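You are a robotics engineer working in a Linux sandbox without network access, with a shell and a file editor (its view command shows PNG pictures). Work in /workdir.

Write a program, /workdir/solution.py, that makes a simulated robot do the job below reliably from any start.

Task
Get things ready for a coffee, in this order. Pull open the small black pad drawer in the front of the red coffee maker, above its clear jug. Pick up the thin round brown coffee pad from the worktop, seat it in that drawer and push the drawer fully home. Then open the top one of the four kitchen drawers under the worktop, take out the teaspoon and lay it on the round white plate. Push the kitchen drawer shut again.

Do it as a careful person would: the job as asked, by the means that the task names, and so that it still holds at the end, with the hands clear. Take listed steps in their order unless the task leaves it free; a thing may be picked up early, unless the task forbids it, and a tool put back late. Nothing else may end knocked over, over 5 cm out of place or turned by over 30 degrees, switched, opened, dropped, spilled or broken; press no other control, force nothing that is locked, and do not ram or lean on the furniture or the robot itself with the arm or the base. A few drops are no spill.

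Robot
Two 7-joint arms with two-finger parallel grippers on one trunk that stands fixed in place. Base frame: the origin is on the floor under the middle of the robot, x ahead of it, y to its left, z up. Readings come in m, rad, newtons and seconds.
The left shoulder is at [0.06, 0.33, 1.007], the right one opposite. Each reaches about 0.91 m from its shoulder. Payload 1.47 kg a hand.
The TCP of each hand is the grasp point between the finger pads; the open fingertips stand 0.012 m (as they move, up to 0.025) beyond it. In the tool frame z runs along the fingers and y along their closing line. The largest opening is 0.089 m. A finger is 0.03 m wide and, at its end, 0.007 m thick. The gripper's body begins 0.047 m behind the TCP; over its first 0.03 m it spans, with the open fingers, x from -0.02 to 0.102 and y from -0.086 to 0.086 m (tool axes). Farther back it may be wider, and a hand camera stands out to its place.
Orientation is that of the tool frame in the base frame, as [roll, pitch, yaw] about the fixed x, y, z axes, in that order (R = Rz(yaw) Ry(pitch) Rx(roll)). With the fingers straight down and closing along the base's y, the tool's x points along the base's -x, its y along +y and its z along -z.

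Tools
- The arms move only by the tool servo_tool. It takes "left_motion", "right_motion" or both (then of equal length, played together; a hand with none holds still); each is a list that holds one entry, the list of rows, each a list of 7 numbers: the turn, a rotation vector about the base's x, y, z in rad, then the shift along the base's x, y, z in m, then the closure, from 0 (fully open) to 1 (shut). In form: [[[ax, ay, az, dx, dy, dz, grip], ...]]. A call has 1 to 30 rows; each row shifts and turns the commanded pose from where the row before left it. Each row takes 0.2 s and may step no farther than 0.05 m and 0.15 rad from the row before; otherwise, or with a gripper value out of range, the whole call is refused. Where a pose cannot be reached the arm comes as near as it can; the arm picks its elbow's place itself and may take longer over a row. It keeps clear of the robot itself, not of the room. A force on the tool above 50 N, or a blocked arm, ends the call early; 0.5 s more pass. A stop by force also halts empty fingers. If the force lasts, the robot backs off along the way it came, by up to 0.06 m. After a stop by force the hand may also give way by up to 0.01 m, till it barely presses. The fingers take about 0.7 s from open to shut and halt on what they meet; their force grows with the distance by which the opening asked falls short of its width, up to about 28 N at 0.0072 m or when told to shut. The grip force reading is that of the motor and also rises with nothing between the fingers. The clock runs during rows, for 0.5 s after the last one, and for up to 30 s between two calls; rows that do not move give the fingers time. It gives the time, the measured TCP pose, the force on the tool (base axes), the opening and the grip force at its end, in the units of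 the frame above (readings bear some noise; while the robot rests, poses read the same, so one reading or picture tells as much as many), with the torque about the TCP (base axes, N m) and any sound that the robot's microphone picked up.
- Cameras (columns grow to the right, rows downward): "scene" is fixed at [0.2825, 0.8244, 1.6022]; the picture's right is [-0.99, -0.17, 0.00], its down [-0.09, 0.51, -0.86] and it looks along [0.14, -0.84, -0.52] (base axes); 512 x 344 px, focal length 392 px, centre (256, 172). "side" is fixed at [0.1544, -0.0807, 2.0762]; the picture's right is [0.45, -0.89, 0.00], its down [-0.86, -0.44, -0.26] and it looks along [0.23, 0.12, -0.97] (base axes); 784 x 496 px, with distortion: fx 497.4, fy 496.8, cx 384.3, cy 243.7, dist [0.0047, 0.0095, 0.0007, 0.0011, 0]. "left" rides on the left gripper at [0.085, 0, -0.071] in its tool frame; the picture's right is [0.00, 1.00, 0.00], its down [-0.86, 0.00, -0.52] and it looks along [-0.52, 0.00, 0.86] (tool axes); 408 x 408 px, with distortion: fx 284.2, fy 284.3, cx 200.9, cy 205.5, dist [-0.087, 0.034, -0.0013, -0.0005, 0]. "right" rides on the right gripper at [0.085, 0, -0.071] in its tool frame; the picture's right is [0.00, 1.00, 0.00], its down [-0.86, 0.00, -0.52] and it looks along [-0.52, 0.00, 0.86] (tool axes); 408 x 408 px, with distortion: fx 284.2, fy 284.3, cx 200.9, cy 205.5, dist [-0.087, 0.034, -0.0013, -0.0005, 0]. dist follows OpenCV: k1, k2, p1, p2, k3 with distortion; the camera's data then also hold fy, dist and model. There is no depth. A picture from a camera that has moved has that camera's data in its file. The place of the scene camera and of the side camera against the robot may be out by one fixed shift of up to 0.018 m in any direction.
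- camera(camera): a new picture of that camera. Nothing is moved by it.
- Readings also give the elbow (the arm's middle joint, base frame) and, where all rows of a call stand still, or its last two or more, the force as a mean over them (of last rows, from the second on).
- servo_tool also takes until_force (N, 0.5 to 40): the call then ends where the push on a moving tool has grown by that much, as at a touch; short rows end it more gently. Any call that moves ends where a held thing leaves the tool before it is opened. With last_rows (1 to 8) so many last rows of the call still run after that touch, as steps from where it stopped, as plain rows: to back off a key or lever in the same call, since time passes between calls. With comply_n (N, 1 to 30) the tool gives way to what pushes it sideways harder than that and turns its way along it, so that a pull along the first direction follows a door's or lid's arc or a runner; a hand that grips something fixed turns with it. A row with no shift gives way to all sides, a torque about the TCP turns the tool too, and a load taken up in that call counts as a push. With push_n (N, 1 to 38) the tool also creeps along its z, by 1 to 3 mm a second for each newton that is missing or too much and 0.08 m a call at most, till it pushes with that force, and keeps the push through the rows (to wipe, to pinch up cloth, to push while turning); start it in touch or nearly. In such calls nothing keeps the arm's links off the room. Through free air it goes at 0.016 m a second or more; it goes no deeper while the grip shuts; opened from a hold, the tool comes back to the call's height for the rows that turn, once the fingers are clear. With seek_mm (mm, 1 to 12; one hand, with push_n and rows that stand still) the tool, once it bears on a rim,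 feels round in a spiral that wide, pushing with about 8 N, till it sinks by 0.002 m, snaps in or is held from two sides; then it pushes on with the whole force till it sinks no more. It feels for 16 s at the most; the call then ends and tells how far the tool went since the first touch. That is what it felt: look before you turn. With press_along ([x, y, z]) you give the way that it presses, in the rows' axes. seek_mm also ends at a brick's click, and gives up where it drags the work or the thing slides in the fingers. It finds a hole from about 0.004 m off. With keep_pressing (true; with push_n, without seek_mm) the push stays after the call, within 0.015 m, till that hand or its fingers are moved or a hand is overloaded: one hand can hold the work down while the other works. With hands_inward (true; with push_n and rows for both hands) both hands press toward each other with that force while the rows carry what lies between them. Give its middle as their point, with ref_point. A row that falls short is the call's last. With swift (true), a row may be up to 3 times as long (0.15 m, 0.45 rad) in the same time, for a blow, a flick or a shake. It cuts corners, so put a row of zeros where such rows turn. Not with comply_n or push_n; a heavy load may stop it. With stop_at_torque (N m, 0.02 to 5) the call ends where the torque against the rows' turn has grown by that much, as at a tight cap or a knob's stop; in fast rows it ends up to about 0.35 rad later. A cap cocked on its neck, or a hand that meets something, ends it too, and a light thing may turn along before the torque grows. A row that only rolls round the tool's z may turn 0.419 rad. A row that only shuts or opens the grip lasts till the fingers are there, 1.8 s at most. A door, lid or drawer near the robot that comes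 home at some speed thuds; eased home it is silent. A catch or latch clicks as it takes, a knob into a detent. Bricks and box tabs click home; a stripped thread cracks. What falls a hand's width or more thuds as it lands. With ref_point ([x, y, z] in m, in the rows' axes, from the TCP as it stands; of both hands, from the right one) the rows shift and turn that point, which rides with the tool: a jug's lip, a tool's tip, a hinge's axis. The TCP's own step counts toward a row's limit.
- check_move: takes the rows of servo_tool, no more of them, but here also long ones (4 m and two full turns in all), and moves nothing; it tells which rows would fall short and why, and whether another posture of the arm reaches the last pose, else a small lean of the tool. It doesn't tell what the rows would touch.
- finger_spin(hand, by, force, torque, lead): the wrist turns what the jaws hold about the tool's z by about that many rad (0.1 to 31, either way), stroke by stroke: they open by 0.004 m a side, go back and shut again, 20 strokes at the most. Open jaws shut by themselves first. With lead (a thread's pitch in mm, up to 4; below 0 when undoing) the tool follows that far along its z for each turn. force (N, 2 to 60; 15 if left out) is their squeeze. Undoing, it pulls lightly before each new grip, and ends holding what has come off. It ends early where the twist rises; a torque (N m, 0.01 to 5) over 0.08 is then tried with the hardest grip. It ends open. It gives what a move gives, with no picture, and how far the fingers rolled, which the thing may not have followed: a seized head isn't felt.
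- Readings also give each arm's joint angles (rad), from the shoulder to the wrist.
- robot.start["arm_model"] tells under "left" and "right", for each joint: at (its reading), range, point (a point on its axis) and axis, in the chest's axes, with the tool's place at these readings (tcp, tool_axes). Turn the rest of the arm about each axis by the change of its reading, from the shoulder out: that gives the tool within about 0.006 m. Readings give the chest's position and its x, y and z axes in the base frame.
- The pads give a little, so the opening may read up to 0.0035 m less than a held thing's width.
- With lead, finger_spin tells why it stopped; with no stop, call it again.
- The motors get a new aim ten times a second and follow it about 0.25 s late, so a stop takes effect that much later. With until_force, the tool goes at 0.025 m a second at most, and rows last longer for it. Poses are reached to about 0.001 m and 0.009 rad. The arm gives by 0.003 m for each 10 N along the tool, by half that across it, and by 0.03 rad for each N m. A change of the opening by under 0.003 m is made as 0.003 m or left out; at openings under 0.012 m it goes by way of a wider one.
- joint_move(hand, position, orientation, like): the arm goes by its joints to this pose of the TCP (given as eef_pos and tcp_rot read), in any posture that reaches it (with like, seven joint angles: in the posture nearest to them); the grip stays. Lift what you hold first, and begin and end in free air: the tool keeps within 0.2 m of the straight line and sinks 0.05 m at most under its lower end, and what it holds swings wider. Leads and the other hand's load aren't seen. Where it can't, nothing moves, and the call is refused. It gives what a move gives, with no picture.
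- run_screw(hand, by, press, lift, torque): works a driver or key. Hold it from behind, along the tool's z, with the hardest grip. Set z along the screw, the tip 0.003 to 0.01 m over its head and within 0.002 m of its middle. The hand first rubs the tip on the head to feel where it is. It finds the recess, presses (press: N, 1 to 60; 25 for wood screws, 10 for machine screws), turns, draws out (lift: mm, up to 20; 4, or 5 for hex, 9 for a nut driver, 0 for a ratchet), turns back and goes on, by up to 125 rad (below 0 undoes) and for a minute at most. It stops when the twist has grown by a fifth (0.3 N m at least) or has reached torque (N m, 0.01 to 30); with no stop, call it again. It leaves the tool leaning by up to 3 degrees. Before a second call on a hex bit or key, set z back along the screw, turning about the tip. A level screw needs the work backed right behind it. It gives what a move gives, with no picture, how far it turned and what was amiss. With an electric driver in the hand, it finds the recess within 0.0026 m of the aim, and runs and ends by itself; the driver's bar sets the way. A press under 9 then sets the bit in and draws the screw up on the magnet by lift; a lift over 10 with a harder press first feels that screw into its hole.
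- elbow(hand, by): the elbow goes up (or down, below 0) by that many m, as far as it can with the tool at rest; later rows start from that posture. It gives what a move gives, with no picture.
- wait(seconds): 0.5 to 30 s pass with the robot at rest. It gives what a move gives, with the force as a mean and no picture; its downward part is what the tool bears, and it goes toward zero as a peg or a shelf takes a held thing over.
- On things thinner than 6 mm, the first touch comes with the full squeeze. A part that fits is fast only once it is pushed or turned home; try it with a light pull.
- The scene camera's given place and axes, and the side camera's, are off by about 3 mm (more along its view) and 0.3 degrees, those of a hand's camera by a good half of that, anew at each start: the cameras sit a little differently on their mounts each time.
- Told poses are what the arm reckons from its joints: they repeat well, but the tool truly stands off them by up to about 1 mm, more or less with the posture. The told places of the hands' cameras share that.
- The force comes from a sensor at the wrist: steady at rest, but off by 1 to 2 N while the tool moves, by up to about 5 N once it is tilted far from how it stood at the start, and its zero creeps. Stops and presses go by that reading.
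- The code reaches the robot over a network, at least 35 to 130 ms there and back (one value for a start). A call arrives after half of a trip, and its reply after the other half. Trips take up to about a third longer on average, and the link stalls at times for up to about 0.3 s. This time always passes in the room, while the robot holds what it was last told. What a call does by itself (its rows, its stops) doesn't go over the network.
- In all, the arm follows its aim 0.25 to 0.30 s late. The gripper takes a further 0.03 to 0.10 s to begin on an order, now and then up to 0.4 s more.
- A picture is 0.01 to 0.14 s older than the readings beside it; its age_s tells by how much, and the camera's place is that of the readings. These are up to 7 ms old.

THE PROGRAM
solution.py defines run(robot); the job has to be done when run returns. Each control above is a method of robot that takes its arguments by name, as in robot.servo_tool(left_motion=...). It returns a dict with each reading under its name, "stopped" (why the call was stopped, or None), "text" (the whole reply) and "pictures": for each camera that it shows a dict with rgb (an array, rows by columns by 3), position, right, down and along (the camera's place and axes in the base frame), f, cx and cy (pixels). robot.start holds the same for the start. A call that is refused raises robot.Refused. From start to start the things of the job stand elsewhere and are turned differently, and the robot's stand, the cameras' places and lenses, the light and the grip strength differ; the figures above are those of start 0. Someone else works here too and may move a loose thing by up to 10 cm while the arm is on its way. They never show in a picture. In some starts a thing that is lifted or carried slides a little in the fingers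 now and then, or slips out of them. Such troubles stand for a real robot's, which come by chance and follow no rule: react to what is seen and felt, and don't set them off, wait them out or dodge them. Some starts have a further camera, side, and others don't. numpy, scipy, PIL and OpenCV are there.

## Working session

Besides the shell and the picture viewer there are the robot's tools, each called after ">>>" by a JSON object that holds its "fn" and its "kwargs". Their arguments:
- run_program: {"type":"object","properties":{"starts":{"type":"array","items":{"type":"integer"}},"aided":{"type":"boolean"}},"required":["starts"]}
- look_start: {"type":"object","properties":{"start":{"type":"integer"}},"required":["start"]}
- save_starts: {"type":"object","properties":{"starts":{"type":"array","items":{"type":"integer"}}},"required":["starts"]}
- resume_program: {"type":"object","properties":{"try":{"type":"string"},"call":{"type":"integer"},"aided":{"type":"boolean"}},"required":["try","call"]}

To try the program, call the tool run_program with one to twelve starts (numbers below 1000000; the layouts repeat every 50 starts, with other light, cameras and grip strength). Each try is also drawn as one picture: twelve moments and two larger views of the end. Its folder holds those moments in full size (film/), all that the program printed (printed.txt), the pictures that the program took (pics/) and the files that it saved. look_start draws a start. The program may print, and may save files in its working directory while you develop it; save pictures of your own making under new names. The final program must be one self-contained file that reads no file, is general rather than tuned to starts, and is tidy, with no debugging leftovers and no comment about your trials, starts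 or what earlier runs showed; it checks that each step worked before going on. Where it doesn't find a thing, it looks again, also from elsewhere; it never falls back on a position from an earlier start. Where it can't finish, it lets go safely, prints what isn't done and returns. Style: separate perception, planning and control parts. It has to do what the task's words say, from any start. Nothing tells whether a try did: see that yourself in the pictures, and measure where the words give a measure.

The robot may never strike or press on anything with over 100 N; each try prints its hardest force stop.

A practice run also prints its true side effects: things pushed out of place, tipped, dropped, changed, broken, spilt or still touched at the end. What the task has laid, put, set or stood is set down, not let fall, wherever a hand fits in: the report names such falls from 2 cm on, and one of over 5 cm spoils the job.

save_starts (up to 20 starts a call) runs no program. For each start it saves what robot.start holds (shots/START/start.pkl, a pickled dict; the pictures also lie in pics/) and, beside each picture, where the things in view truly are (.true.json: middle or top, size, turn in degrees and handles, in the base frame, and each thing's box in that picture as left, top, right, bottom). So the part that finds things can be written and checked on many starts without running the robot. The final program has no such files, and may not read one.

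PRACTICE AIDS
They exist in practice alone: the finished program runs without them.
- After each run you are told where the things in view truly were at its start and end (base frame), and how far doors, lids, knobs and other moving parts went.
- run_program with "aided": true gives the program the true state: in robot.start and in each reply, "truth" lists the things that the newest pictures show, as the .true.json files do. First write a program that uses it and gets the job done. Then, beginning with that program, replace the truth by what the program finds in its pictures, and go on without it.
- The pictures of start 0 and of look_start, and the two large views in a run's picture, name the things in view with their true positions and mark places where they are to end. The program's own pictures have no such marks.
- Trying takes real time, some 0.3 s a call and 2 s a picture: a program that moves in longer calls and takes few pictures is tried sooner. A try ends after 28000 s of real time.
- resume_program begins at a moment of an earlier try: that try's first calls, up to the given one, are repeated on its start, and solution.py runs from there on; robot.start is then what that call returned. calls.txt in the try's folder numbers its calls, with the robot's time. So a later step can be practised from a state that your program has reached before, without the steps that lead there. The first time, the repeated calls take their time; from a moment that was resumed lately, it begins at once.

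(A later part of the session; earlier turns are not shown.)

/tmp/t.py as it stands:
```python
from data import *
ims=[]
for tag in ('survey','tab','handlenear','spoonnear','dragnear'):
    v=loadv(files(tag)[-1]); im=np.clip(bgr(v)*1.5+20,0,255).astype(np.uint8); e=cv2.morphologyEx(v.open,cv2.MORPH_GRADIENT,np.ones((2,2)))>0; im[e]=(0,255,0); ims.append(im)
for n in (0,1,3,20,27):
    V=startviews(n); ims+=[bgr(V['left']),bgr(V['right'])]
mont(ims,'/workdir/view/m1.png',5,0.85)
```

```bash
cd /workdir && cat src/d_planning.py src/d_scene.py
```

```text
# ======================================================================================
# Planning: postures and paths that are in reach and keep clear
# ======================================================================================

class Chain:
    """Kinematics of one arm, for many postures at once."""

    def __init__(self, start, hand):
        model = start["arm_model"][hand]
        chest, axes = np.array(start["chest position"]), np.array(start["chest axes"])
        self.rest = np.array(model["at"])
        self.points = np.array(model["point"]) @ axes + chest
        self.axes = np.array(model["axis"]) @ axes
        self.axes /= np.linalg.norm(self.axes, axis=1, keepdims=True)
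        self.tool = Pose(np.array(model["tcp"]) @ axes + chest, (np.array(model["tool_axes"]) @ axes).T)
        self.shoulder = self.points[0]
        self.skew = np.cross(np.eye(3)[None], self.axes[:, None])
        self.low, self.high = np.array(model["range"]).T
        self.high[3], self.low[5], self.high[5] = 2.85, -1.25, 2.7  # folded further, the arm meets itself

    def forward(self, postures):
        """Tool poses, and the points and axes of the joints."""
        angles = (postures - self.rest)[..., None, None]
        turns = np.eye(3) + np.sin(angles) * self.skew + (1 - np.cos(angles)) * (self.skew @ self.skew)
        rotation, shift = np.broadcast_to(np.eye(3), turns.shape[:-3] + (3, 3)), 0.0
        points, axes = [], []
        for joint in range(7):
            points.append(rotation @ self.points[joint] + shift)
            axes.append(rotation @ self.axes[joint])
            rotation = rotation @ turns[..., joint, :, :]
            shift = points[-1] - rotation @ self.points[joint]
        tool = Pose(rotation @ self.tool.position + shift, rotation @ self.tool.axes)
        return tool, np.stack(points, -2), np.stack(axes, -2)

    def solve(self, goals, postures, rounds):
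        """Move the joints by the least amount towards the goals, as the arm's own servo does."""
        for done in range(rounds + 1):
            tool, points, axes = self.forward(postures)
            twist = Rotation.from_matrix(goals.axes @ tool.axes.swapaxes(-1, -2)).as_rotvec()
            error = np.concatenate([goals.position - tool.position, 0.3 * twist], -1)
            if done == rounds:
                return postures, np.linalg.norm(error, axis=-1)
            jacobian = np.concatenate([np.cross(axes, tool.position[:, None] - points), 0.3 * axes], -1)
            gram = jacobian.swapaxes(-1, -2) @ jacobian + 1e-4 * np.eye(6)
            step = (jacobian @ np.linalg.solve(gram, error[..., None]))[..., 0]
            step *= np.minimum(1, 0.4 / (np.abs(step).max(-1, keepdims=True) + 1e-9))
            postures = np.clip(postures + step, self.low, self.high)

    def seeds(self, target, count, generator):
        """Assorted postures with the elbow high that face the target."""
        seeds = generator.normal([0, -0.1, 0, 1.7, 0, 1.2, 0], [0.6, 0.4, 0.7, 0.4, 0.8, 0.6, 0], (count, 7))
        seeds[:, 0] += bearing(target - self.shoulder) * np.sign(self.axes[0, 2])
        seeds[:, 6] = np.linspace(-2.6, 2.6, count)
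        return np.clip(seeds, self.low, self.high)

    def balls(self, postures, width):
        """Middles and radii of balls that cover the hand and the moving links."""
        tool, points, _ = self.forward(postures)
        hand = hand_balls(width)
        shoulder, elbow, wrist = points[..., 0, :], points[..., 3, :], points[..., 5, :]
        links = [wrist, 0.75 * wrist + 0.25 * elbow, 0.5 * (wrist + elbow), 0.25 * wrist + 0.75 * elbow,
                 elbow, 0.7 * elbow + 0.3 * shoulder]
        return (np.concatenate([tool.carry(hand[:, :3]), np.stack(links, -2)], -2),
                np.concatenate([hand[:, 3], [0.085, 0.075, 0.08, 0.09, 0.10, 0.085]]))

    def column(self, radius):
        return Box(Frame(self.shoulder, 0.0), (-radius, -radius, -0.27), (radius, radius, radius - 0.01))


@dataclass
class Option:
    """One way to do a step: tool poses to pass in straight lines, and what speaks against it."""
    hand: str
    poses: list
    width: float
    penalty: float = 0.0
    notes: dict = field(default_factory=dict)


class Planner:
    """Ranks options, and finds joint routes to their first poses."""
    SEEDS = 9
    COMFORT = 0.03
    LINKS = 6  # the last balls are those of the links, the others the hand's

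    def __init__(self, start):
        self.chains = {hand: Chain(start, hand) for hand in HANDS}
        self.generator = np.random.default_rng(0)
        self.parked = {}

    def bearing_from(self, hand, point):
        return bearing(point - self.chains[hand].shoulder)

    def clearances(self, hand, postures, width, boxes, joints):
        """Free distance of each ball of the arm from the boxes, the stand and the other arm."""
        middles, radii = self.chains[hand].balls(postures, width)
        other = other_than(hand)
        free = distances(middles, [*boxes, *STAND, self.chains[hand].column(0.06), self.chains[other].column(0.095)])
        others, sizes = self.chains[other].balls(joints[other], FULL_OPENING)
        for middle, size in zip(others, sizes):
            if size > 0.03:
                free = np.minimum(free, np.linalg.norm(middles - middle, axis=-1) - size - 0.02)
        free = np.minimum(free, np.linalg.norm(middles - others[:-self.LINKS].mean(0), axis=-1) - 0.13)
        return free - radii

    def rate(self, options, boxes, joints, from_here=False):
        """(cost, option, first posture) for every workable posture of one hand's options."""
        hand, chain = options[0].hand, self.chains[options[0].hand]
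        seeds = joints[hand][None]
        if not from_here:
            seeds = np.vstack([seeds, chain.seeds(options[0].poses[0].position, self.SEEDS, self.generator)])
        which = np.repeat(np.arange(len(options)), len(seeds))
        positions = np.array([[pose.position for pose in option.poses] for option in options])
        axes = np.array([[pose.axes for pose in option.poses] for option in options])
        postures, error = chain.solve(Pose(positions[which, 0], axes[which, 0]), np.tile(seeds, (len(options), 1)), 30)
        which, path = which[error < 5e-4], postures[error < 5e-4, None]
        for leg in range(positions.shape[1] - 1):
            shifts = positions[:, leg + 1] - positions[:, leg]
            twists = Rotation.from_matrix(axes[:, leg + 1] @ axes[:, leg].swapaxes(-1, -2)).as_rotvec()
            steps = 1 + int(max(np.linalg.norm(shifts, axis=1).max() / 0.025, np.linalg.norm(twists, axis=1).max() / 0.1))
            for share in np.linspace(0, 1, steps + 1)[1:]:
                if not len(which):
                    return []
                goals = Pose((positions[:, leg] + share * shifts)[which],
                             (Rotation.from_rotvec(share * twists).as_matrix() @ axes[:, leg])[which])
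                postures, error = chain.solve(goals, path[:, -1], 3)
                smooth = (error < 1e-3) & (np.abs(postures - path[:, -1]).max(1) < 0.35)
                which, path = which[smooth], np.concatenate([path, postures[:, None]], 1)[smooth]
        if not len(which):
            return []
        slack = np.minimum(path - chain.low, chain.high - path).min(1)
        free = self.clearances(hand, path, options[0].width, boxes, joints).min(1)
        travel = np.abs(path[:, 0] - joints[hand]) @ [1, 1, 0.7, 0.7, 0.4, 0.4, 0.25]
        tightness = np.square(np.maximum(0, 1 - free / self.COMFORT))
        cost = (3.0 * tightness[:, :-self.LINKS].max(1) + 3.0 * tightness[:, -self.LINKS:].sum(1)
                + 3.0 * np.square(np.maximum(0, 1 - slack / 0.4)).sum(1)
                + 3.0 * np.square(np.maximum(0, 1 - path[:, :, 3].min(1) / 0.9))
                + 0.25 * travel + 0.2 * np.abs(path[:, :, 2]).max(1))
        workable = (slack.min(1) > 0.08) & (free.min(1) > 0.002) & (path[:, :, 3].min(1) > 0.45)
        return [(cost[i] + options[which[i]].penalty, options[which[i]], path[i, 0]) for i in np.flatnonzero(workable)]

    def route(self, hand, goal, width, boxes, joints, roundabout=False):
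        """Postures that lead to the goal posture on a clear way, or None."""
        chain, start = self.chains[hand], joints[hand]
        wanted = np.minimum(self.clearances(hand, np.array([start, goal]), width, boxes, joints).min(0) - 0.005, 0.035)

        def clear(starts, goals):
            shares = np.linspace(0, 1, 25)[:, None, None]
            free = self.clearances(hand, starts + shares * (goals - starts), width, boxes, joints)
            return (free >= wanted).all(axis=(0, 2))

        if not roundabout and clear(start[None], goal[None])[0]:
            return [goal]
        for spread in (0.25, 0.5, 0.9)[roundabout:]:
            shares = self.generator.uniform(0, 1, (150, 7))
            vias = start + shares * (goal - start) + self.generator.normal(0, spread, (150, 7))
            vias = np.clip(vias, chain.low + 0.2, chain.high - 0.2)
            vias = vias[clear(start[None], vias)]
            vias = vias[clear(vias, goal[None])]
            if len(vias):
                lengths = np.linalg.norm(vias - start, axis=1) + np.linalg.norm(vias - goal, axis=1)
                return [vias[np.argmin(lengths)], goal]
        return None

    def ranked(self, options, boxes, joints, from_here=False):
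        """(option, first posture) for all that works, the best first. An idle arm counts as parked."""
        rated = []
        for hand, count in sorted({(option.hand, len(option.poses)) for option in options}):
            alike = [option for option in options if (option.hand, len(option.poses)) == (hand, count)]
            rated += self.rate(alike, boxes, {**joints, **self.parked, hand: joints[hand]}, from_here)
        return [entry[1:] for entry in sorted(rated, key=lambda entry: entry[0])]

    def holds(self, sketches, joints, count):
        """The holds of the best sketches that are in reach, each once."""
        return list(dict.fromkeys(option.notes["hold"] for option, _ in self.ranked(sketches, [], joints)))[:count]


@dataclass
class Scene:
    """What has been found so far."""
    kitchen: Frame
    maker: Frame = None
    handle: Frame = None
    basket_out: float = 0.0
    drawer_out: float = 0.0

    def basket(self):
        return self.maker.moved((-self.basket_out, 0, 0))

    def drawer(self):
        return self.handle.moved((-self.drawer_out, 0, 0))

    def obstacles(self, travelling=False):
        """While the arm travels, the fingers keep clear of everything as well."""
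        boxes = self.fixtures() + self.drawers()
        return [replace(box, exempt=0) for box in boxes] if travelling else boxes

    def fixtures(self):
        kitchen, wide = self.kitchen, FRONT_HALF_WIDTH
        boxes = [Box(kitchen, (0, -3, -WORKTOP_THICKNESS), (1, 3, 0), FINGERTIP_BALLS),
                 Box(kitchen, (0, -3, 0), (1, 3, LOW_THINGS), FINGER_BALLS),
                 Box(kitchen, (CUPBOARD_SETBACK, -3, CUPBOARD_HEIGHT), (1, 3, 2))]
        spans = [(-3, 3)]
        if self.maker:
            place = kitchen.to_local(self.maker.origin)[1]
            spans = [(-3, place - 0.3), (place + 0.3, 3)]
            boxes += [Box(self.maker, *part, FINGERTIP_BALLS) for part in (MAKER_BASE, MAKER_HEAD, MAKER_JUG, MAKER_TANK)]
        boxes += [Box(kitchen, (APPLIANCE_SETBACK, low, 0), (1, high, APPLIANCE_HEIGHT)) for low, high in spans]
        if self.handle is None:
            return boxes + [Box(kitchen, (-0.015, -3, -1), (1, 3, 0))]
        return boxes + [Box(self.handle, (-0.01, -3, -1), (1, -wide, FRONT_TOP)),
                        Box(self.handle, (-0.01, wide, -1), (1, 3, FRONT_TOP)),
                        Box(self.handle, (-0.01, -wide, -1), (1, wide, -FRONT_TOP - 0.04))]

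    def drawers(self):
        boxes, half, wide = [], BASKET_HALF_WIDTH, FRONT_HALF_WIDTH
        if self.maker:
            boxes.append(Box(self.basket(), (TAB_END, -half, BASKET_FLOOR - 0.005), (half, half, BASKET_RIM), FINGER_BALLS))
        if self.handle:
            parts = [((-BAR_RADIUS, -BAR_HALF_SPAN, -BAR_RADIUS), (FRONT_FACE, BAR_HALF_SPAN, BAR_RADIUS), 0),
                     ((FRONT_FACE, -wide, -FRONT_TOP), (FRONT_BACK, wide, FRONT_TOP), 0),
                     ((FRONT_BACK, -wide, -FRONT_TOP), (TRAY_FRONT, wide, TRAY_RIM), 0),
                     ((FRONT_BACK, -wide, -FRONT_TOP), (TRAY_BACK, -TRAY_HALF_WIDTH, TRAY_RIM), 0),
                     ((FRONT_BACK, TRAY_HALF_WIDTH, -FRONT_TOP), (TRAY_BACK, wide, TRAY_RIM), 0),
                     ((FRONT_BACK, -wide, -FRONT_TOP), (TRAY_BACK, wide, TRAY_FLOOR), FINGER_BALLS)]
            boxes += [Box(self.drawer(), *part) for part in parts]
        return boxes

    def screens(self):
        """What may hide the floor of the open kitchen drawer."""
        return self.fixtures()[:1] + self.drawers()[-5:-1]

    def drawer_room(self):
        """How far the kitchen drawer can come out before it nears the robot's own stand."""
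        outs = np.arange(0.0, DRAWER_TRAVEL, 0.002)
        outline = [(FRONT_FACE, y, -FRONT_TOP) for y in np.linspace(-FRONT_HALF_WIDTH, FRONT_HALF_WIDTH, 61)]
        free = [STAND[0].distance(self.handle.moved((-out, 0, 0)).to_base(outline)).min() > 0.008 for out in outs]
        return float(outs[np.argmin(free + [False]) - 1])


def lowest_corner(axes, width):
    """How far the lowest corner of the fingertips lies under their middle."""
    return FINGER_HALF_WIDTH * abs(axes[2, 0]) + width / 2 * abs(axes[2, 1])


def tips_at(point, axes, width):
    """The pose that has the middle of the fingertips at the point."""
    return Pose(np.asarray(point, float), axes).backed(finger_reach(width))


def parking_options(hand, shoulder):
    side = np.sign(shoulder[1])
    return [Option(hand, [Pose(shoulder + 0.3 * towards(side * rad(swing)) + 0.26 * UP, tool_axes(side * rad(swing), 0, rad(roll)))],
                   FULL_OPENING, abs(swing - 70) / 40) for swing, roll in product((50, 70, 90), (-90, 0, 90))]


def viewing_options(mounts, target, eyes, heading):
    """Poses that aim a hand's camera at the target from one of the eyes; earlier eyes are better."""
    options = []
    for (hand, mount), (rank, eye), roll in product(mounts.items(), enumerate(eyes), (0, -35, 35, 180, 145, -145)):
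        along = (target - eye) / np.linalg.norm(target - eye)
        right = np.cross(towards(heading) + 0.5 * UP, along)
        right /= np.linalg.norm(right)
        axes = np.column_stack([right, np.cross(along, right), along]) @ turn("z", rad(roll)) @ mount.axes.T
        options.append(Option(hand, [Pose(eye - axes @ mount.position, axes)], FULL_OPENING,
                              0.8 * rank + abs(np.sin(rad(roll)))))
    return options


def tab_options(scene, end):
    """Pinch the pad drawer's tab by its sides and slide it till it is that far out."""
    options = []
    for hand, lean, roll in product(HANDS, rad([45, 60, 75]), rad([0, 180])):
        tips = np.array([TAB_ROOT - 0.005 - FINGER_HALF_WIDTH * np.cos(lean), 0, TAB_HEIGHT - 0.012 * np.cos(lean)])
        first, last = (tips_at(scene.maker.to_base(tips - (out, 0, 0)), tool_axes(scene.maker.heading, lean, roll), TAB_WIDTH)
                       for out in (scene.basket_out, end))
        options.append(Option(hand, [first.backed(0.07), first, last, last.backed(0.06)], 0.062, abs(lean - rad(60))))
    return options


def pad_hold(point, heading, lean, roll):
    """The pose in which the fingers hold a level pad by its edge; the point is under the pad's middle."""
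    axes = tool_axes(heading, lean, roll)
    ahead = FINGER_HALF_WIDTH * np.cos(lean) * min(1.0, lean / rad(25)) * 0.75
    tips = point + (lowest_corner(axes, 0) + 0.001) * UP + ahead * towards(heading)
    return tips_at(tips, axes, 2 * PAD_RADIUS)


PAD_OPENING = 0.082
PAD_RELEASE = 0.0145  # over the basket's floor: deeper down, the fingers have no room to open


def pad_seat(scene, lean, roll, swing):
    return pad_hold(scene.basket().to_base((0, 0, BASKET_FLOOR + PAD_RELEASE)), scene.maker.heading + swing, lean, roll)


def pad_options(scene, pad, crowding):
    """Take the pad by its edge and carry it into the basket, nearly level.

    crowding(heading) tells how much stands in the way of fingers that close across that heading."""
    options = []
    clear = scene.basket().to_local(pad)
    clear = scene.basket().to_base((min(clear[0], -0.02), clear[1], BASKET_RIM + 0.025)) - pad
    for hand, roll, lean, tip, swing in product(HANDS, rad([0, 180]), rad([25, 35, 45, 55]), rad([0, 12]),
                                                rad([-75, -50, -25, 0, 25, 50, 75])):
        hold, seat = pad_hold(pad, scene.kitchen.heading + swing, lean - tip, roll), pad_seat(scene, lean, roll, 0.0)
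        poses = [hold.shifted(0.08 * UP), hold, hold.shifted(0.08 * UP), Pose(hold.position + clear, seat.axes),
                 seat.shifted(0.032 * UP), seat]
        options.append(Option(hand, poses, PAD_OPENING, 2 * tip + lean + 0.5 * abs(swing) + crowding(scene.kitchen.heading + swing),
                              dict(hold=(scene.kitchen.heading + swing, lean - tip, roll), seat=(lean, roll, 0.0))))
    return options


def handle_options(scene, end):
    """Take the drawer's handle from the front and slide it till it is that far out."""
    options = []
    for hand, lean, roll, swing in product(HANDS, rad([55, 65, 75]), rad([90, -90]), rad([-40, -20, 0, 20, 40])):
        axes = tool_axes(scene.handle.heading, lean, roll) @ turn("y", swing)
        first, last = (Pose(scene.handle.to_base((-out, 0, 0)), axes).backed(0.004) for out in (scene.drawer_out, end))
        options.append(Option(hand, [first.backed(0.07), first, last, last.backed(0.06)], 0.04, abs(swing)))
    return options


def rim_options(scene, end):
    """Take the upper edge of the drawer's front from above and slide it till it is that far out."""
    options = []
    for hand, lean, roll, along in product(HANDS, rad([-20, 0, 20]), rad([0, 180]), np.linspace(-0.18, 0.18, 7)):
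        axes = tool_axes(scene.handle.heading + rad(90), lean, roll)
        first, last = (Pose(scene.handle.to_base(((FRONT_FACE + FRONT_BACK) / 2 - out, along, FRONT_TOP + 0.006)), axes)
                       for out in (scene.drawer_out, end))
        options.append(Option(hand, [first.shifted(0.08 * UP), first, last, last.shifted(0.08 * UP)], 0.045,
                              1.5 * abs(lean) + 3 * abs(along)))
    return options
```

```bash
cd /workdir && cat src/d_spoon.py src/e_control.py
```

```text
SPOON_OPENING = 0.026
CARRY_HEIGHT = 0.045
SPOON_OUTLINE = np.array([(-0.066, 0, 0.01), (-0.02, 0, 0.01), (0.047, 0.012, 0.01), (0.047, -0.012, 0.01), (0.066, 0, 0.01)])
SHUT_TIP_CORNERS = np.array([(x, y, finger_reach(0.0)) for x in (-0.015, 0.015) for y in (-0.007, 0.007)])
TIGHTEST, ROOMY = 0.003, 0.02


def hand_clearance(poses, balls, boxes):
    return (distances(poses.carry(balls[:, :3]), boxes) - balls[:, 3]).min(-1)


def cramp(clearance):
    return np.square(np.maximum(0, 1 - clearance / ROOMY))


def stacked(poses):
    return Pose(np.array([pose.position for pose in poses]), np.array([pose.axes for pose in poses]))


def way_out(scene, pose, balls, turning=True):
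    """Poses from one in the drawer up to the carrying height, on the clearest way; or None.

    The hand rises level by level, and between levels may shift across the gap and turn."""
    first = pose.backed(0.016 / -pose.axes[2, 2])
    rise = max(0.001, scene.kitchen.origin[2] + CARRY_HEIGHT - first.carry(balls[:FINGERTIP_BALLS, :3])[:, 2].min())
    rises = np.linspace(0, rise, 2 + int(rise / 0.015))
    shifts, turns = np.arange(-44, 13) * 0.005, rad(np.arange(-9, 10) * 10 if turning else [0])
    axes = np.array([first.turned(angle).axes for angle in turns])
    effort = 0.004 * np.arange(-6, 7)[:, None] ** 2 + 0.08 * np.arange(-1, 2) ** 2
    boxes, costs = scene.obstacles(), []
    for level in rises:
        if costs:
            before = ndimage.grey_erosion(costs[-1], structure=-effort, mode="constant", cval=np.inf)
        else:
            before = np.where((shifts[:, None] == 0) & (turns == 0), 0.0, np.inf)
        cells = np.nonzero(np.isfinite(before))
        free = hand_clearance(Pose(first.position + level * UP + shifts[cells[0], None] * scene.kitchen.inward,
                                   axes[cells[1]]), balls, boxes)
        before[cells] += np.where(free > TIGHTEST, cramp(free), np.inf)
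        if not np.isfinite(before).any():
            return None
        costs.append(before)
    way, cell = [], np.unravel_index(costs[-1].argmin(), costs[-1].shape)
    for index in reversed(range(len(rises))):
        way.append(first.shifted(rises[index] * UP + shifts[cell[0]] * scene.kitchen.inward).turned(turns[cell[1]]))
        around = np.pad(costs[index - 1], ((6, 6), (1, 1)), constant_values=np.inf)[cell[0]:cell[0] + 13, cell[1]:cell[1] + 3]
        cell = np.add(cell, np.unravel_index((around + effort).argmin(), effort.shape)) - (6, 1)
    return [pose] + way[::-1]


class Pinch(namedtuple("Pinch", "along lean side roll twist")):
    """A hold on the spoon: so far from its middle, leaning along it and to its side.

    With a twist, the closing fingers first turn the spoon by that much."""

    def held(self, spoon):
        """Where the spoon lies once the fingers have shut on it."""
        return Frame(spoon.to_base((self.along, 0, 0)), spoon.heading + self.twist).moved((-self.along, 0, 0))

    def pose(self, held):
        axes = Rotation.from_rotvec(self.side * held.inward).as_matrix() @ tool_axes(held.heading, self.lean, self.roll)
        ahead = 0.6 * FINGER_HALF_WIDTH * np.cos(self.lean) * np.clip(self.lean / rad(25), -1, 1)
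        tips = (self.along + ahead, 0.005 * np.tan(self.side), lowest_corner(axes, SPOON_OPENING))
        return tips_at(held.to_base(tips), axes, SPOON_OPENING)

    def penalty(self):
        return 30 * abs(self.along + 0.012) + abs(self.lean) + 3 * abs(self.side) + 4 * abs(self.twist)


def pinch_sketches(scene, spoon, plate):
    """Pinches that the hand has room for, each with a rough way to the plate to judge the reach by."""
    pinches = [Pinch(*values) for values in product((-0.012, -0.028, 0.005), rad([0, -15, 15, -30, 30, -40, 40]),
                                                    rad([0, -10, 10, -20, 20]), rad([0, 180]), rad([0, -20, 20]))]
    poses = [pinch.pose(pinch.held(spoon)) for pinch in pinches]
    free = hand_clearance(stacked(poses), hand_balls(SPOON_OPENING), scene.obstacles())
    penalties = np.array([pinch.penalty() for pinch in pinches]) + 3 * cramp(free)
    options = []
    for index in [index for index in np.argsort(penalties) if free[index] > TIGHTEST][:60]:
        for hand, swing in product(HANDS, rad([-75, 0, 75])):
            laid = pinches[index].pose(Frame(plate, spoon.heading + swing))
            options.append(Option(hand, [poses[index], poses[index].shifted(0.2 * UP), laid], SPOON_OPENING,
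                                  penalties[index], dict(hold=pinches[index])))
    return options


def carrying_options(scene, spoon, pinch, plate):
    """Go in to the pinch and out again, and carry the spoon to the plate, never over the floor."""
    held = pinch.held(spoon)
    hold = pinch.pose(held)
    outline = (held.to_base(SPOON_OUTLINE) - hold.position) @ hold.axes
    way = way_out(scene, hold, np.vstack([hand_balls(SPOON_OPENING), np.column_stack([outline, np.zeros(len(outline))])]))
    if way is None:
        return []
    top, options = way[-1], []
    edge = scene.handle.to_local(top.position)
    if edge[0] < 0:
        edge[:2] = -0.01, np.clip(scene.handle.to_local(plate)[1], 0.08 - TRAY_HALF_WIDTH, TRAY_HALF_WIDTH - 0.08)
    for hand, swing in product(HANDS, rad(np.arange(-120, 121, 20))):
        heading = held.heading + hold.gap_to(top)[1][2] + swing
        laid = pinch.pose(Frame(plate, heading))
        carry = [Pose(scene.handle.to_base(edge), top.turned(swing / 2).axes), Pose(np.append(laid.position[:2], top.position[2]), laid.axes)]
        options.append(Option(hand, way[::-1] + way[1:] + carry + [laid], SPOON_OPENING, 0.3 * abs(swing),
                              dict(hold=pinch, way=way, carry=carry, heading=heading)))
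    return options


class Touch(namedtuple("Touch", "along heading roll")):
    """Shut fingertips that press on the spoon so far from its middle: on its flat end or in its bowl."""
    LEANS = rad(np.arange(-15, 70, 3) + 0.1)

    def pose(self, scene, spoon, balls, boxes):
        """The pose, leaning as the room demands, and its clearance."""
        axes = np.array([tool_axes(scene.kitchen.heading + self.heading, lean, self.roll) for lean in self.LEANS])
        corners = SHUT_TIP_CORNERS @ axes.swapaxes(1, 2)
        weights = np.exp((corners[..., 2].min(1, keepdims=True) - corners[..., 2]) / 0.002)[..., None]
        poses = Pose(spoon.to_base((self.along, 0, 0.003)) - (corners * weights).sum(1) / weights.sum(1), axes)
        free = hand_clearance(poses, balls, boxes)
        best = np.argmin(cramp(free) + 0.1 * np.abs(self.LEANS - rad(25)))
        return Pose(poses.position[best], axes[best]), free[best]


def touch_sketches(scene, spoon):
    """Ways to press on the spoon that the hand has room for; an edge of the fingertips is better than a corner."""
    balls, boxes, options = hand_balls(0.0), scene.obstacles(), []
    for touch in map(Touch._make, product((-0.054, 0.047), rad([0, -20, 20, -45, 45, -90, 90]), rad(np.arange(-165, 181, 15)))):
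        pose, free = touch.pose(scene, spoon, balls, boxes)
        penalty = 3 * cramp(free) + 0.5 * abs(touch.heading) + (0.5 if touch.along > 0 else abs(np.sin(2 * touch.roll)))
        if free > TIGHTEST:
            options += [Option(hand, [pose], 0.0, penalty, dict(hold=touch)) for hand in HANDS]
    return sorted(options, key=lambda option: option.penalty)[:160]


def dragging_options(scene, spoon, touch, plate):
    """Draw the spoon out from under the worktop, and towards the plate's side of the drawer."""
    drawer, balls, boxes = scene.drawer(), hand_balls(0.0), scene.obstacles()
    outline = drawer.to_local(spoon.to_base(SPOON_OUTLINE))
    middle = max(scene.drawer_out - 0.1, (scene.drawer_out + TRAY_FRONT) / 2)
    shift = drawer.axes @ (max(middle - outline[:, 0].mean(), TRAY_FRONT + 0.01 - outline[:, 0].min()),
                           0.25 * drawer.to_local(plate)[1] - outline[:, 1].mean(), 0)
    stroke = []
    for share in np.linspace(0, 1, 11):
        pose, free = touch.pose(scene, Frame(spoon.origin + share * shift, spoon.heading), balls, boxes)
        if free < TIGHTEST or stroke and np.linalg.norm(stroke[-1].gap_to(pose)[1]) > rad(20):
            break
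        stroke.append(pose)
    if (len(stroke) - 1) / 10 * np.linalg.norm(shift) < 0.015:
        return []
    ways = [way_out(scene, pose, balls, turning=False) for pose in (stroke[0], stroke[-1])]
    if not all(ways):
        return []
    return [Option(hand, ways[0][:0:-1] + stroke + ways[1][1:], 0.0, 0.0, dict(hold=touch, way=ways[0], stroke=stroke, back=ways[1]))
            for hand in HANDS]


# ======================================================================================
# Control: moving the arms and reading the sensors
# ======================================================================================

class Arms:
    """The robot's controls, in terms of poses."""
    FAST, SLOW, CREEP = 0.035, 0.012, 0.002  # length of a row

    def __init__(self, robot, chains):
        self.robot, self.chains, self.readings = robot, chains, robot.start
        self.closure = {hand: float(np.clip(1 - self.width(hand) / FULL_OPENING, 0, 1)) for hand in HANDS}

    def pose(self, hand):
        return Pose(np.array(self.readings[hand + "_eef_pos"]),
                    Rotation.from_euler("xyz", self.readings[hand + "_tcp_rot"]).as_matrix())

    def joints(self):
        return {hand: np.array(self.readings[hand + "_joint angles"]) for hand in HANDS}

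    def width(self, hand):
        return self.readings[hand + "_width"]

    def force(self, hand):
        return np.array(self.readings[hand + "_ft_force"])

    def view(self, camera):
        return self.seen(camera, self.robot.camera(camera=camera)["pictures"][camera])

    def seen(self, camera, picture):
        return View(picture, self.pose(camera), self.width(camera)) if camera in HANDS else View(picture)

    def encoded(self, hand, rows):
        return [[*map(float, twist), *map(float, shift), self.closure[hand]] for twist, shift in rows]

    def reaches(self, hand, poses):
        """Whether the robot's own check finds the poses in reach, one after the other."""
        poses = [self.pose(hand), *poses[:-1][::1 + len(poses) // 30], poses[-1]]
        rows = [here.gap_to(there)[::-1] for here, there in zip(poses, poses[1:])]
        return "fall short" not in self.robot.check_move(**{hand + "_motion": [self.encoded(hand, rows)]})["text"]

    def play(self, hand, rows, **limits):
        """Play rows of (turn, shift); tells whether all of them ran."""
        rows = self.encoded(hand, rows)
        for first in range(0, len(rows), 30):
            self.readings = self.robot.servo_tool(**{hand + "_motion": [rows[first:first + 30]]}, **limits)
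            if self.readings["stopped"]:
                return False
        return True

    def line(self, hand, *poses, step=FAST, **limits):
        """Move through the poses in straight lines; tells whether nothing stopped the move."""
        rows, here = [], self.pose(hand)
        for pose in poses:
            shift, twist = here.gap_to(pose)
            count = 1 + int(max(np.linalg.norm(shift) / step, np.linalg.norm(twist) / 0.12))
            rows += [(twist / count, shift / count)] * count
            here = pose
        return self.play(hand, rows, **limits)

    def go(self, hand, *poses, step=FAST, width=None):
        """Move through free air, and make sure of arriving."""
        if width is not None and abs(width - self.width(hand)) > 0.002:
            self.set_width(hand, width)
        for leg in (poses, poses[-1:], poses[-1:]):
            if not self.line(hand, *leg, step=step):
                raise Trouble(f"the {hand} arm was stopped: {self.readings['stopped']}")
            shift, twist = self.pose(hand).gap_to(poses[-1])
            if np.linalg.norm(shift) < 0.003 and np.linalg.norm(twist) < 0.03:
                return
        if np.linalg.norm(shift) > 0.01 or np.linalg.norm(twist) > 0.08:
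            raise Trouble(f"the {hand} arm fell short of its aim")

    def feel(self, hand, offset, force, step=CREEP):
        """Shift the tool until it meets that force; tells whether it did."""
        return not self.line(hand, self.pose(hand).shifted(offset), step=step, until_force=force)

    def set_width(self, hand, width):
        """Open or shut the fingers; gives the opening they came to."""
        self.closure[hand] = float(np.clip(1 - width / FULL_OPENING, 0, 1))
        self.play(hand, [(np.zeros(3), np.zeros(3))])
        return self.width(hand)

    def travel(self, hand, route):
        """Follow a route of postures in short stages; tells whether the arm kept to it."""
        for goal in route:
            start = self.joints()[hand]
            stages = 1 + int(np.max(np.abs(goal - start) * [1, 1, 1, 1, 0.8, 0.8, 0.4]) / 0.8)
            for posture in np.linspace(start, goal, stages + 1)[1:]:
                tool = self.chains[hand].forward(posture)[0]
                try:
                    self.readings = self.robot.joint_move(
                        hand=hand, position=tool.position.tolist(), like=posture.tolist(),
                        orientation=Rotation.from_matrix(tool.axes).as_euler("xyz").tolist())
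                except self.robot.Refused:
                    return False
                if self.readings["stopped"]:
                    raise Trouble(f"the {hand} arm was stopped on its way: {self.readings['stopped']}")
                if np.abs(self.joints()[hand] - posture).max() > 0.4:
                    return False
        return True


class Mover:
    """Brings one hand at a time to its work, while the other waits at the side."""

    def __init__(self, robot, scene):
        self.scene, self.planner = scene, Planner(robot.start)
        self.arms = Arms(robot, self.planner.chains)
        self.mounts = {hand: self.mount(robot.start["pictures"][hand], self.arms.pose(hand)) for hand in HANDS}

    @staticmethod
    def mount(picture, tool):
        """The pose of a hand's camera in its tool frame."""
        axes = np.column_stack([picture["right"], picture["down"], picture["along"]])
        return Pose((picture["position"] - tool.position) @ tool.axes, tool.axes.T @ axes)

    def arrive(self, hand, posture):
        """Travel to the posture, by a new route if the arm does not keep to the first."""
        for attempt in range(3):
            route = self.planner.route(hand, posture, self.arms.width(hand), self.scene.obstacles(travelling=True),
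                                       self.arms.joints(), roundabout=attempt > 0)
            if route is None:
                return False
            if self.arms.travel(hand, route):
                return True
        return False

    def park(self, hand):
        if hand in self.planner.parked and np.abs(self.arms.joints()[hand] - self.planner.parked[hand]).max() < 0.1:
            return
        options = parking_options(hand, self.planner.chains[hand].shoulder)
        for _, posture in self.planner.ranked(options, self.scene.obstacles(travelling=True), self.arms.joints())[:8]:
            if self.arrive(hand, posture):
                self.planner.parked[hand] = self.arms.joints()[hand]
                return
        raise Trouble(f"the {hand} arm finds no way to the side")

    def begin(self, options, obstacles=None):
        """Go to the first pose of the best option and give that option, or None if none works."""
        for option, posture in self.planner.ranked(options, obstacles or self.scene.obstacles(), self.arms.joints())[:12]:
            self.park(other_than(option.hand))
            if self.arrive(option.hand, posture) and self.arms.reaches(option.hand, option.poses):
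                self.arms.go(option.hand, option.poses[0], width=option.width)
                return option
        return None

    def view(self, target, eyes, hands=HANDS):
        """A hand camera's view of the target, or None if no hand gets to one of the eyes."""
        options = viewing_options({hand: self.mounts[hand] for hand in hands}, target, eyes, self.scene.kitchen.heading)
        option = self.begin(options, self.scene.obstacles(travelling=True))
        return self.arms.view(option.hand) if option else None
```

```bash
cd /workdir && cat dev/hooks.py dev/e7.py dev/data.py dev/fake.py dev/lg.sh dev/t.py dev/lib.py
```

```text
# ---- development hooks
import pickle, time
TRUTH=dict(); TAG=['x']; COUNT=[0]
def _view(self,camera):
    rep=self.robot.camera(camera=camera); p=rep['pictures'][camera]
    for x in rep.get('truth',[]): TRUTH[x['name']]=x
    COUNT[0]+=1
    if 'rgb' not in p: return type('V',(),dict(camera=camera,truth={}))
    v=self.seen(camera,p); v.truth={x['name']:x for x in rep.get('truth',[])}
    q=dict(p); q['rgb']=cv2.imencode('.png',p['rgb'])[1]
    pickle.dump((q,list(TRUTH.values()),{k:v for k,v in self.readings.items() if k not in('pictures','arm_model','text','truth')},camera,list(v.truth)),open('%02d_%s.pkl'%(COUNT[0],TAG[0]),'wb'))
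    return v
Arms.view=_view
def tag(t): TAG[0]=t
def log(*a):
    with open('log.txt','a') as f: print(*a,file=f)
def show(arms,h,t):
    l=arms.readings
    log(t,h,'t',l['t'],'p',l[h+'_eef_pos'],'F',l[h+'_ft_force'],'w',l[h+'_width'],'q',np.round(l[h+'_joint angles'],2),'stop',l['stopped'],[x for x in l.get('text','').split('\n') if 'sound' in x.lower() or 'heard' in x.lower()])
def true_scene(robot):
    TRUTH.clear()
    for x in robot.start['truth']: TRUTH[x['name']]=x
    d=TRUTH['top cooker side unit drawer']; yaw=bearing(-np.array(d['axis']))
    h=Frame(np.array(d['handles'][0]),yaw)
    return Scene(h.moved((0.002,0,0.114)),Frame(np.array(TRUTH['coffee maker pad drawer']['handles'][0]),yaw).moved((0.073,0,-0.185)),h)
def resumed(robot,n):
    import sys; sys.path.insert(0,'/workdir/dev'); import truth as TR
    now=dict(robot.start); st=TR.start(n); st['truth']=list(TR.truth(n).values()); robot.start=st
    sc=true_scene(robot); M=Mover(robot,sc); M.arms.readings=now
    M.arms.closure={h:float(np.clip(1-M.arms.width(h)/FULL_OPENING,0,1)) for h in HANDS}
    return sc,M,M.arms
def true_spoon(sc):
    t=TRUTH['teaspoon']; return Frame(np.r_[t['centre'][:2],sc.handle.origin[2]+TRAY_FLOOR],rad(t['yaw']))
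def spoon_text(sc):
    t=TRUTH['teaspoon']; return f"spoon {np.round(sc.handle.to_local(t['centre']),3)} yaw {round(np.degrees(wrapped(rad(t['yaw'])-sc.handle.heading)))} tilt {t['tilt']}"
def run(robot):
    sc=true_scene(robot); M=Mover(robot,sc); A=M.arms; K=sc.kitchen; top=K.origin[2]
    t0=time.process_time()
    def need(o,what):
        if o is None: raise Trouble('no plan: '+what)
        log('PLAN',what,o.hand,{k:np.round(v,2).tolist() for k,v in o.notes.items()},round(o.penalty,2),'cpu',round(time.process_time()-t0)); return o
    def view(name,frame,target,eyes,hands=HANDS):
        tag(name); v=M.view(frame.to_base(target),[frame.to_base(e) for e in eyes],hands)
        if v is None: log('NO VIEW',name)
        return v
    def fixed(name):
        for c in ('scene','side'):
            if c in robot.start['pictures']: tag(name+c); A.view(c)
    M.park('left'); M.park('right'); fixed('parked')
    y0=K.to_local(np.zeros(3))[1]
    for y in (0.2,-0.2): view('survey',K,(0.08,y0+y,0),[(-0.22,y0+y,0.40),(-0.28,y0+y,0.33)])
    for y in (-0.08,0.08): view('maker',sc.maker,(-0.05,-0.02,0.13),[(-0.36,y,0.34),(-0.42,y,0.30)])
    o=need(M.begin(tab_options(sc,0.113),sc.fixtures()),'tab'); h=o.hand; tag('tab'); A.view(h)
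    A.line(h,o.poses[1],step=0.008); A.set_width(h,0); show(A,h,'grip')
    for x in (0.03,0.113):
        A.line(h,o.poses[1].shifted(-x*sc.maker.inward),step=0.006); show(A,h,'pull')
    A.set_width(h,0.062); A.go(h,o.poses[3]); sc.basket_out=0.113
    look_basket=lambda n: view(n,sc.basket(),(0,0,BASKET_FLOOR),[(-0.13,0,0.38),(-0.19,0,0.36),(-0.25,0,0.34)])
    look_basket('basket')
    pad=lambda: np.r_[TRUTH['coffee pad']['centre'][:2],top]
    for attempt in range(3):
        view('padlook',Frame(pad(),K.heading),(0,0,0),[(-0.12,0,0.25),(-0.2,0,0.25)])
        c=pad(); o=need(M.begin(pad_options(sc,c,lambda h:0)),'pad'); h=o.hand; tag('padnear'); A.view(h)
        if np.linalg.norm(pad()-c)>0.004: log('PAD MOVED',pad()-c); continue
        A.go(h,o.poses[1].shifted(0.004*UP),step=0.02); A.feel(h,-0.015*UP,4); show(A,h,'touch')
        A.go(h,A.pose(h).shifted(0.0048*UP),step=0.003); A.set_width(h,0); show(A,h,'grip'); A.go(h,o.poses[2],step=0.015); tag('padheld'); A.view(h); show(A,h,'lift')
        if A.width(h)<0.05: log('PAD MISSED'); continue
        ok=A.line(h,*o.poses[3:5],step=0.025); tag('padover'); A.view(h); show(A,h,'over'); log(TRUTH['coffee pad'])
        if A.width(h)<0.05 or not ok: log('PAD LOST'); continue
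        A.go(h,o.poses[4]); A.feel(h,o.poses[5].position-A.pose(h).position,3,step=0.004); show(A,h,'seat')
        A.set_width(h,0.073); show(A,h,'open'); A.set_width(h,0.064); A.go(h,o.poses[4],step=0.01); break
    look_basket('seated'); log(TRUTH['coffee pad'],TRUTH.get('coffee basket'))
    o=need(M.begin(tab_options(sc,0.0),sc.fixtures()),'shut'); h=o.hand; tag('tabout'); A.view(h)
    A.line(h,o.poses[1],step=0.008); A.set_width(h,0); show(A,h,'grip')
    for x in (0.05,0.107):
        A.line(h,o.poses[1].shifted(x*sc.maker.inward),step=0.006); show(A,h,'push')
    A.feel(h,0.012*sc.maker.inward,4); show(A,h,'home')
    A.set_width(h,0.062); A.go(h,o.poses[3]); sc.basket_out=0; tag('home'); A.view(h); log(TRUTH['coffee maker pad drawer'])
    view('shut',sc.maker,(-0.05,-0.02,0.13),[(-0.30,0.0,0.36),(-0.42,0,0.30)])
    plate=lambda: np.array(TRUTH['plate 2h']['top'])
    view('plate',Frame(plate(),K.heading),(0,0,0),[(-0.15,0,0.3),(-0.25,0,0.3)])
    view('handlehigh',sc.handle,(0,0,0),[(-0.12,0,0.28),(-0.16,0,0.28)])
    view('handlelow',sc.handle,(0,0,-0.02),[(-0.20,0,0.10),(-0.2,0,0.15)])
    d=min(sc.drawer_room(),0.42); first=d if d<0.2 else 0.145; o=need(M.begin(handle_options(sc,first),sc.fixtures()),'handle'); h=o.hand; tag('handlenear'); A.view(h)
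    A.line(h,o.poses[1],step=0.012); A.set_width(h,0); show(A,h,'grip')
    A.line(h,o.poses[2],step=0.007); show(A,h,'pull')
    A.set_width(h,0.04); A.go(h,o.poses[3]); sc.drawer_out=first
    def slide(end):
        o=need(M.begin(rim_options(sc,end),sc.fixtures()),'rim'); h=o.hand; tag('rim'); A.view(h)
        A.go(h,o.poses[1].shifted(0.03*UP)); A.feel(h,-0.03*UP,10,0.005); A.set_width(h,0); show(A,h,'grip')
        A.line(h,A.pose(h).shifted(o.poses[2].position-o.poses[1].position),step=0.012); show(A,h,'slid')
        A.set_width(h,0.045); A.go(h,o.poses[3]); sc.drawer_out=end
    log('room',d)
    if d>first: slide(d)
    for y in (-0.11,0.11):
        view('drawer',sc.handle,(max(-0.13,0.06-d/2),y,TRAY_FLOOR),[(x,y,0.3) for x in (max(-0.27,0.06-d),max(-0.27,0.06-d)+0.05)])
    t=TRUTH.get('teaspoon')
    if t:
        loc=sc.handle.to_local(t['centre']); print('SPOON shut',np.round(loc[:2]+[TRUTH['top cooker side unit drawer']['now'],0],3),'yaw',round(np.degrees(wrapped(rad(t['yaw'])-K.heading))),'out',round(d,3),'x now',round(loc[0],3))
        P=M.planner
        for attempt in range(5):
            spoon=true_spoon(sc)
            view('spoonlook',Frame(spoon.origin,K.heading),(0,0,0),[(x,0,0.25) for x in (-0.1,-0.15,-0.05,-0.2)]); spoon=true_spoon(sc); log(spoon_text(sc))
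            o=None
            for g in P.holds(pinch_sketches(sc,spoon,plate()),A.joints(),10):
                o=M.begin(carrying_options(sc,spoon,g,plate()))
                if o: break
            if o is None:
                for g in P.holds(touch_sketches(sc,spoon),A.joints(),16):
                    o=M.begin(dragging_options(sc,spoon,g,plate()))
                    if o: break
                if o is None: print('NO SPOON PLAN'); break
                h=o.hand; way,stroke,back=(o.notes[k] for k in ('way','stroke','back')); print('drag',h,g[0],np.round(np.degrees(g[1:])),'cpu',round(time.process_time()-t0))
                tag('dragtop'); A.view(h)
                ok=A.line(h,*way[-2:0:-1],step=0.005,until_force=7); show(A,h,'in'); tag('dragnear'); A.view(h)
                if not ok: print('stopped going in',A.readings['stopped']); A.line(h,*[p for p in way if p.position[2]>A.pose(h).position[2]]); continue
                A.feel(h,way[0].position-0.008*UP-A.pose(h).position,2.5); show(A,h,'touch'); off=A.pose(h).position[2]-way[0].position[2]-0.0007; log('off',off)
                ok=A.line(h,*[p.shifted(off*UP) for p in stroke],step=0.004,until_force=15); show(A,h,'dragged')
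                A.line(h,*back[1:],step=0.012); tag('dragged'); A.view(h); print(ok,spoon_text(sc)); continue
            h=o.hand; way,carry=o.notes['way'],o.notes['carry']; print('pinch',h,g[0],np.round(np.degrees(g[1:])),'cpu',round(time.process_time()-t0))
            tag('spoontop'); A.view(h)
            ok=A.line(h,*way[-2:0:-1],step=0.005,until_force=7); show(A,h,'in'); tag('spoonnear'); A.view(h)
            if not ok: print('stopped going in',A.readings['stopped']); A.line(h,*[p for p in way if p.position[2]>A.pose(h).position[2]]); continue
            A.feel(h,way[0].backed(-0.006).position-A.pose(h).position,3); show(A,h,'touch'); log('aim',way[0].position)
            A.set_width(h,0); show(A,h,'grip')
            ok=A.line(h,*way[1:],step=0.005,until_force=8); tag('spoonheld'); A.view(h); show(A,h,'lift')
            if not ok or A.width(h)<0.002: print('lost',A.width(h),A.readings['stopped']); A.line(h,*[p for p in way if p.position[2]>A.pose(h).position[2]]); continue
            ok=A.line(h,*carry,step=0.025); tag('spoonover'); A.view(h); show(A,h,'over'); log(TRUTH['teaspoon'])
            if not ok: print('carry stopped',A.readings['stopped']); break
            A.go(h,o.poses[-1].shifted(0.022*UP)); A.feel(h,-0.032*UP,2.5); show(A,h,'laid'); log('aim',o.poses[-1].position)
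            A.set_width(h,SPOON_OPENING); A.go(h,carry[-1]); tag('laidnear'); A.view(h)
            view('laid',Frame(plate(),K.heading),(0,0,0),[(-0.12,0,0.25),(-0.25,0,0.3)]); log(TRUTH['teaspoon'],TRUTH['plate 2h']); print('laid'); break
    else: print('SPOON unseen, out',d)
    if d>first: slide(first)
    o=need(M.begin(handle_options(sc,0.0),sc.fixtures()),'handle'); h=o.hand; tag('handleout'); A.view(h)
    A.line(h,o.poses[1],step=0.012); A.set_width(h,0); show(A,h,'grip')
    A.line(h,o.poses[2].shifted(-0.02*K.inward),step=0.012); show(A,h,'push'); A.feel(h,0.035*K.inward,25,0.003); show(A,h,'home'); log('aim',o.poses[2].position)
    A.set_width(h,0.04); A.go(h,o.poses[3]); sc.drawer_out=0
    view('drawershut',sc.handle,(0,0,0),[(-0.12,0,0.28),(-0.16,0,0.28)])
    M.park('left'); M.park('right'); fixed('end'); log('cpu',time.process_time()-t0)
import sys,glob,time; sys.path.insert(0,'/workdir/dev')
import numpy as np; np.set_printoptions(linewidth=200,suppress=True)
from lib import *
import truth as TR, pk
from mont import mont
def mkview(p,rd,cam):
    if cam in HANDS: v=View(p,Pose(np.array(rd[cam+'_eef_pos']),Rotation.from_euler('xyz',rd[cam+'_tcp_rot']).as_matrix()),rd[cam+'_width'])
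    else: v=View(p)
    v.rgb=p['rgb']; v.cam=cam; v.rd=rd; return v
def startviews(n):
    st=TR.start(n); return {c:mkview(p,st,c) for c,p in st['pictures'].items()}
def loadv(f):
    p,T,rd=pk.load(f); v=mkview(p,rd,p['camera']); v.T=T; v.f=f; v.saw=p['seen']; v.n=int(f.split('start')[1].split('/')[0]); return v
def files(tag,runs='0[01][0-9]'):
    return sorted(f for f in glob.glob(f'/workdir/runs/{runs}_start*/*_{tag}.pkl') if int(f.split('runs/')[1][:3])>=9)
def truescene(n,T=None):
    T=T or TR.truth(n); d=TR.truth(n)['top cooker side unit drawer']; yaw=bearing(-np.array(d['axis'])); H=Frame(np.array(d['handles'][0]),yaw)
    b=T['coffee maker pad drawer']; my=bearing(-np.array(b['axis']))
    sc=Scene(H.moved((0.002,0,0.114)),Frame(np.array(b['handles'][0]),my).moved((0.073+b['now'],0,-0.185)),H)
    sc.basket_out=b['now']; sc.drawer_out=T['top cooker side unit drawer']['now']; return sc
def bgr(v): return v.rgb[:,:,::-1].copy()
def dots(im,v,pts,col=(0,255,0)):
    for u in v.project(np.asarray(pts,float).reshape(-1,3)):
        if abs(u).max()<2000: cv2.circle(im,(int(round(u[0])),int(round(u[1]))),0,col,-1)
    return im
def grey(a,lo,hi): return cv2.cvtColor(np.clip((a-lo)/(hi-lo)*255,0,255).astype(np.uint8),cv2.COLOR_GRAY2BGR)
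"""Kinematic stand-in for the robot, to try plans offline."""
import sys; sys.path.insert(0,'/workdir/dev')
import truth as TR, numpy as np
from scipy.spatial.transform import Rotation
class Fake:
    class Refused(Exception): pass
    def __init__(s,n,ns):
        s.start=TR.start(n); s.start['truth']=list(TR.truth(n).values()); s.ns=ns
        s.ch={h:ns['Chain'](s.start,h) for h in ('left','right')}; s.rd=dict(s.start); s.rd['stopped']=None
    def set(s,h,q):
        t=s.ch[h].forward(q)[0]; s.rd=dict(s.rd); s.rd[h+'_joint angles']=list(q); s.rd[h+'_eef_pos']=[round(float(x),4) for x in t.position]
        s.rd[h+'_tcp_rot']=list(Rotation.from_matrix(t.axes).as_euler('xyz')); return s.rd
    def joint_move(s,hand,position,orientation,like): return s.set(hand,np.array(like))
    def check_move(s,**kw): return dict(text='ok')
    def camera(s,camera): return dict(pictures={camera:{}},truth=[])
    def servo_tool(s,**kw):
        for h in s.ch:
            if h+'_motion' in kw:
                q=np.array(s.rd[h+'_joint angles']); t=s.ch[h].forward(q)[0]; p,R=t
                for row in kw[h+'_motion'][0]:
                    p=p+row[3:6]; R=Rotation.from_rotvec(row[:3]).as_matrix()@R
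                    q=s.ch[h].solve(s.ns['Pose'](p[None],R[None]),q[None],4)[0][0]
                s.set(h,q); s.rd[h+'_width']=0.089*(1-row[6])
        return s.rd
if __name__=='__main__':
    import time,types
    m=types.ModuleType('sol'); sys.modules['sol']=m; ns=m.__dict__; exec(open('/workdir/solution.py').read(),ns)
    for n in map(int,sys.argv[1:]):
        print('=== start',n); t=time.time()
        try: ns['run'](Fake(n,ns))
        except ns['Trouble'] as e: print('TROUBLE',e)
        print('TIME',round(time.time()-t,1))
#!/bin/bash
sed -e "s/'name': //g; s/'size': \[[^]]*\], //g; s/'box': \[[^]]*\]//g; s/ q \[[^]]*\]//; s/'shut_open[^]]*\]//; s/'moves': 'slides', //; s/stop None \[\]//; s/stop stopped in row [0-9]* ([a-z]* hand): the force on the tool changed by as much as was asked.*/FELT/" "$@" | cut -c1-${W:-200}
from data import *
import copy
def toolview(v):
    rd=v.rd; T=Pose(np.array(rd[v.cam+'_eef_pos']),Rotation.from_euler('xyz',rd[v.cam+'_tcp_rot']).as_matrix()); w=copy.copy(v)
    w.eye=(v.eye-T.position)@T.axes; w.axes=v.axes@T.axes; w.open=np.ones_like(v.open); return w,T,rd[v.cam+'_width']
def fingers(width,p=(0.015,0.0,0.007,0.0,0.015)):
    tip,half=finger_reach(width)+p[3],width/2
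    return [np.array(list(product((-p[0],p[0]),(s*(half+p[1]),s*(half+p[2])),(tip,tip-p[4])))) for s in (1,-1)]
ims=[]
for n in (0,5,9):
    v=startviews(n)['left']; w,T,width=toolview(v); im=cv2.resize(np.clip(255*(bgr(v)/255.)**.5,0,255).astype(np.uint8),None,fx=4,fy=4,interpolation=cv2.INTER_CUBIC)
    for b in fingers(width):
        for u in w.project(b): cv2.circle(im,tuple(int(x) for x in 4*u+1.5),2,(0,255,0),-1)
    ims+=[im[940:1632,0:480],im[940:1632,1152:]]
mont(ims,'/workdir/view/m1.png',6,0.65)
import sys,types,glob
sys.path.insert(0,'/workdir/dev')
_src=''.join(open(f).read() for f in sorted(glob.glob('/workdir/src/[abc]_*'))+['/workdir/src/d_planning.py','/workdir/src/d_scene.py','/workdir/src/d_spoon.py']+sorted(glob.glob('/workdir/src/[e-z]_*')))
open('/tmp/lib_src.py','w').write(_src)
exec(compile(_src,'/tmp/lib_src.py','exec'))
```

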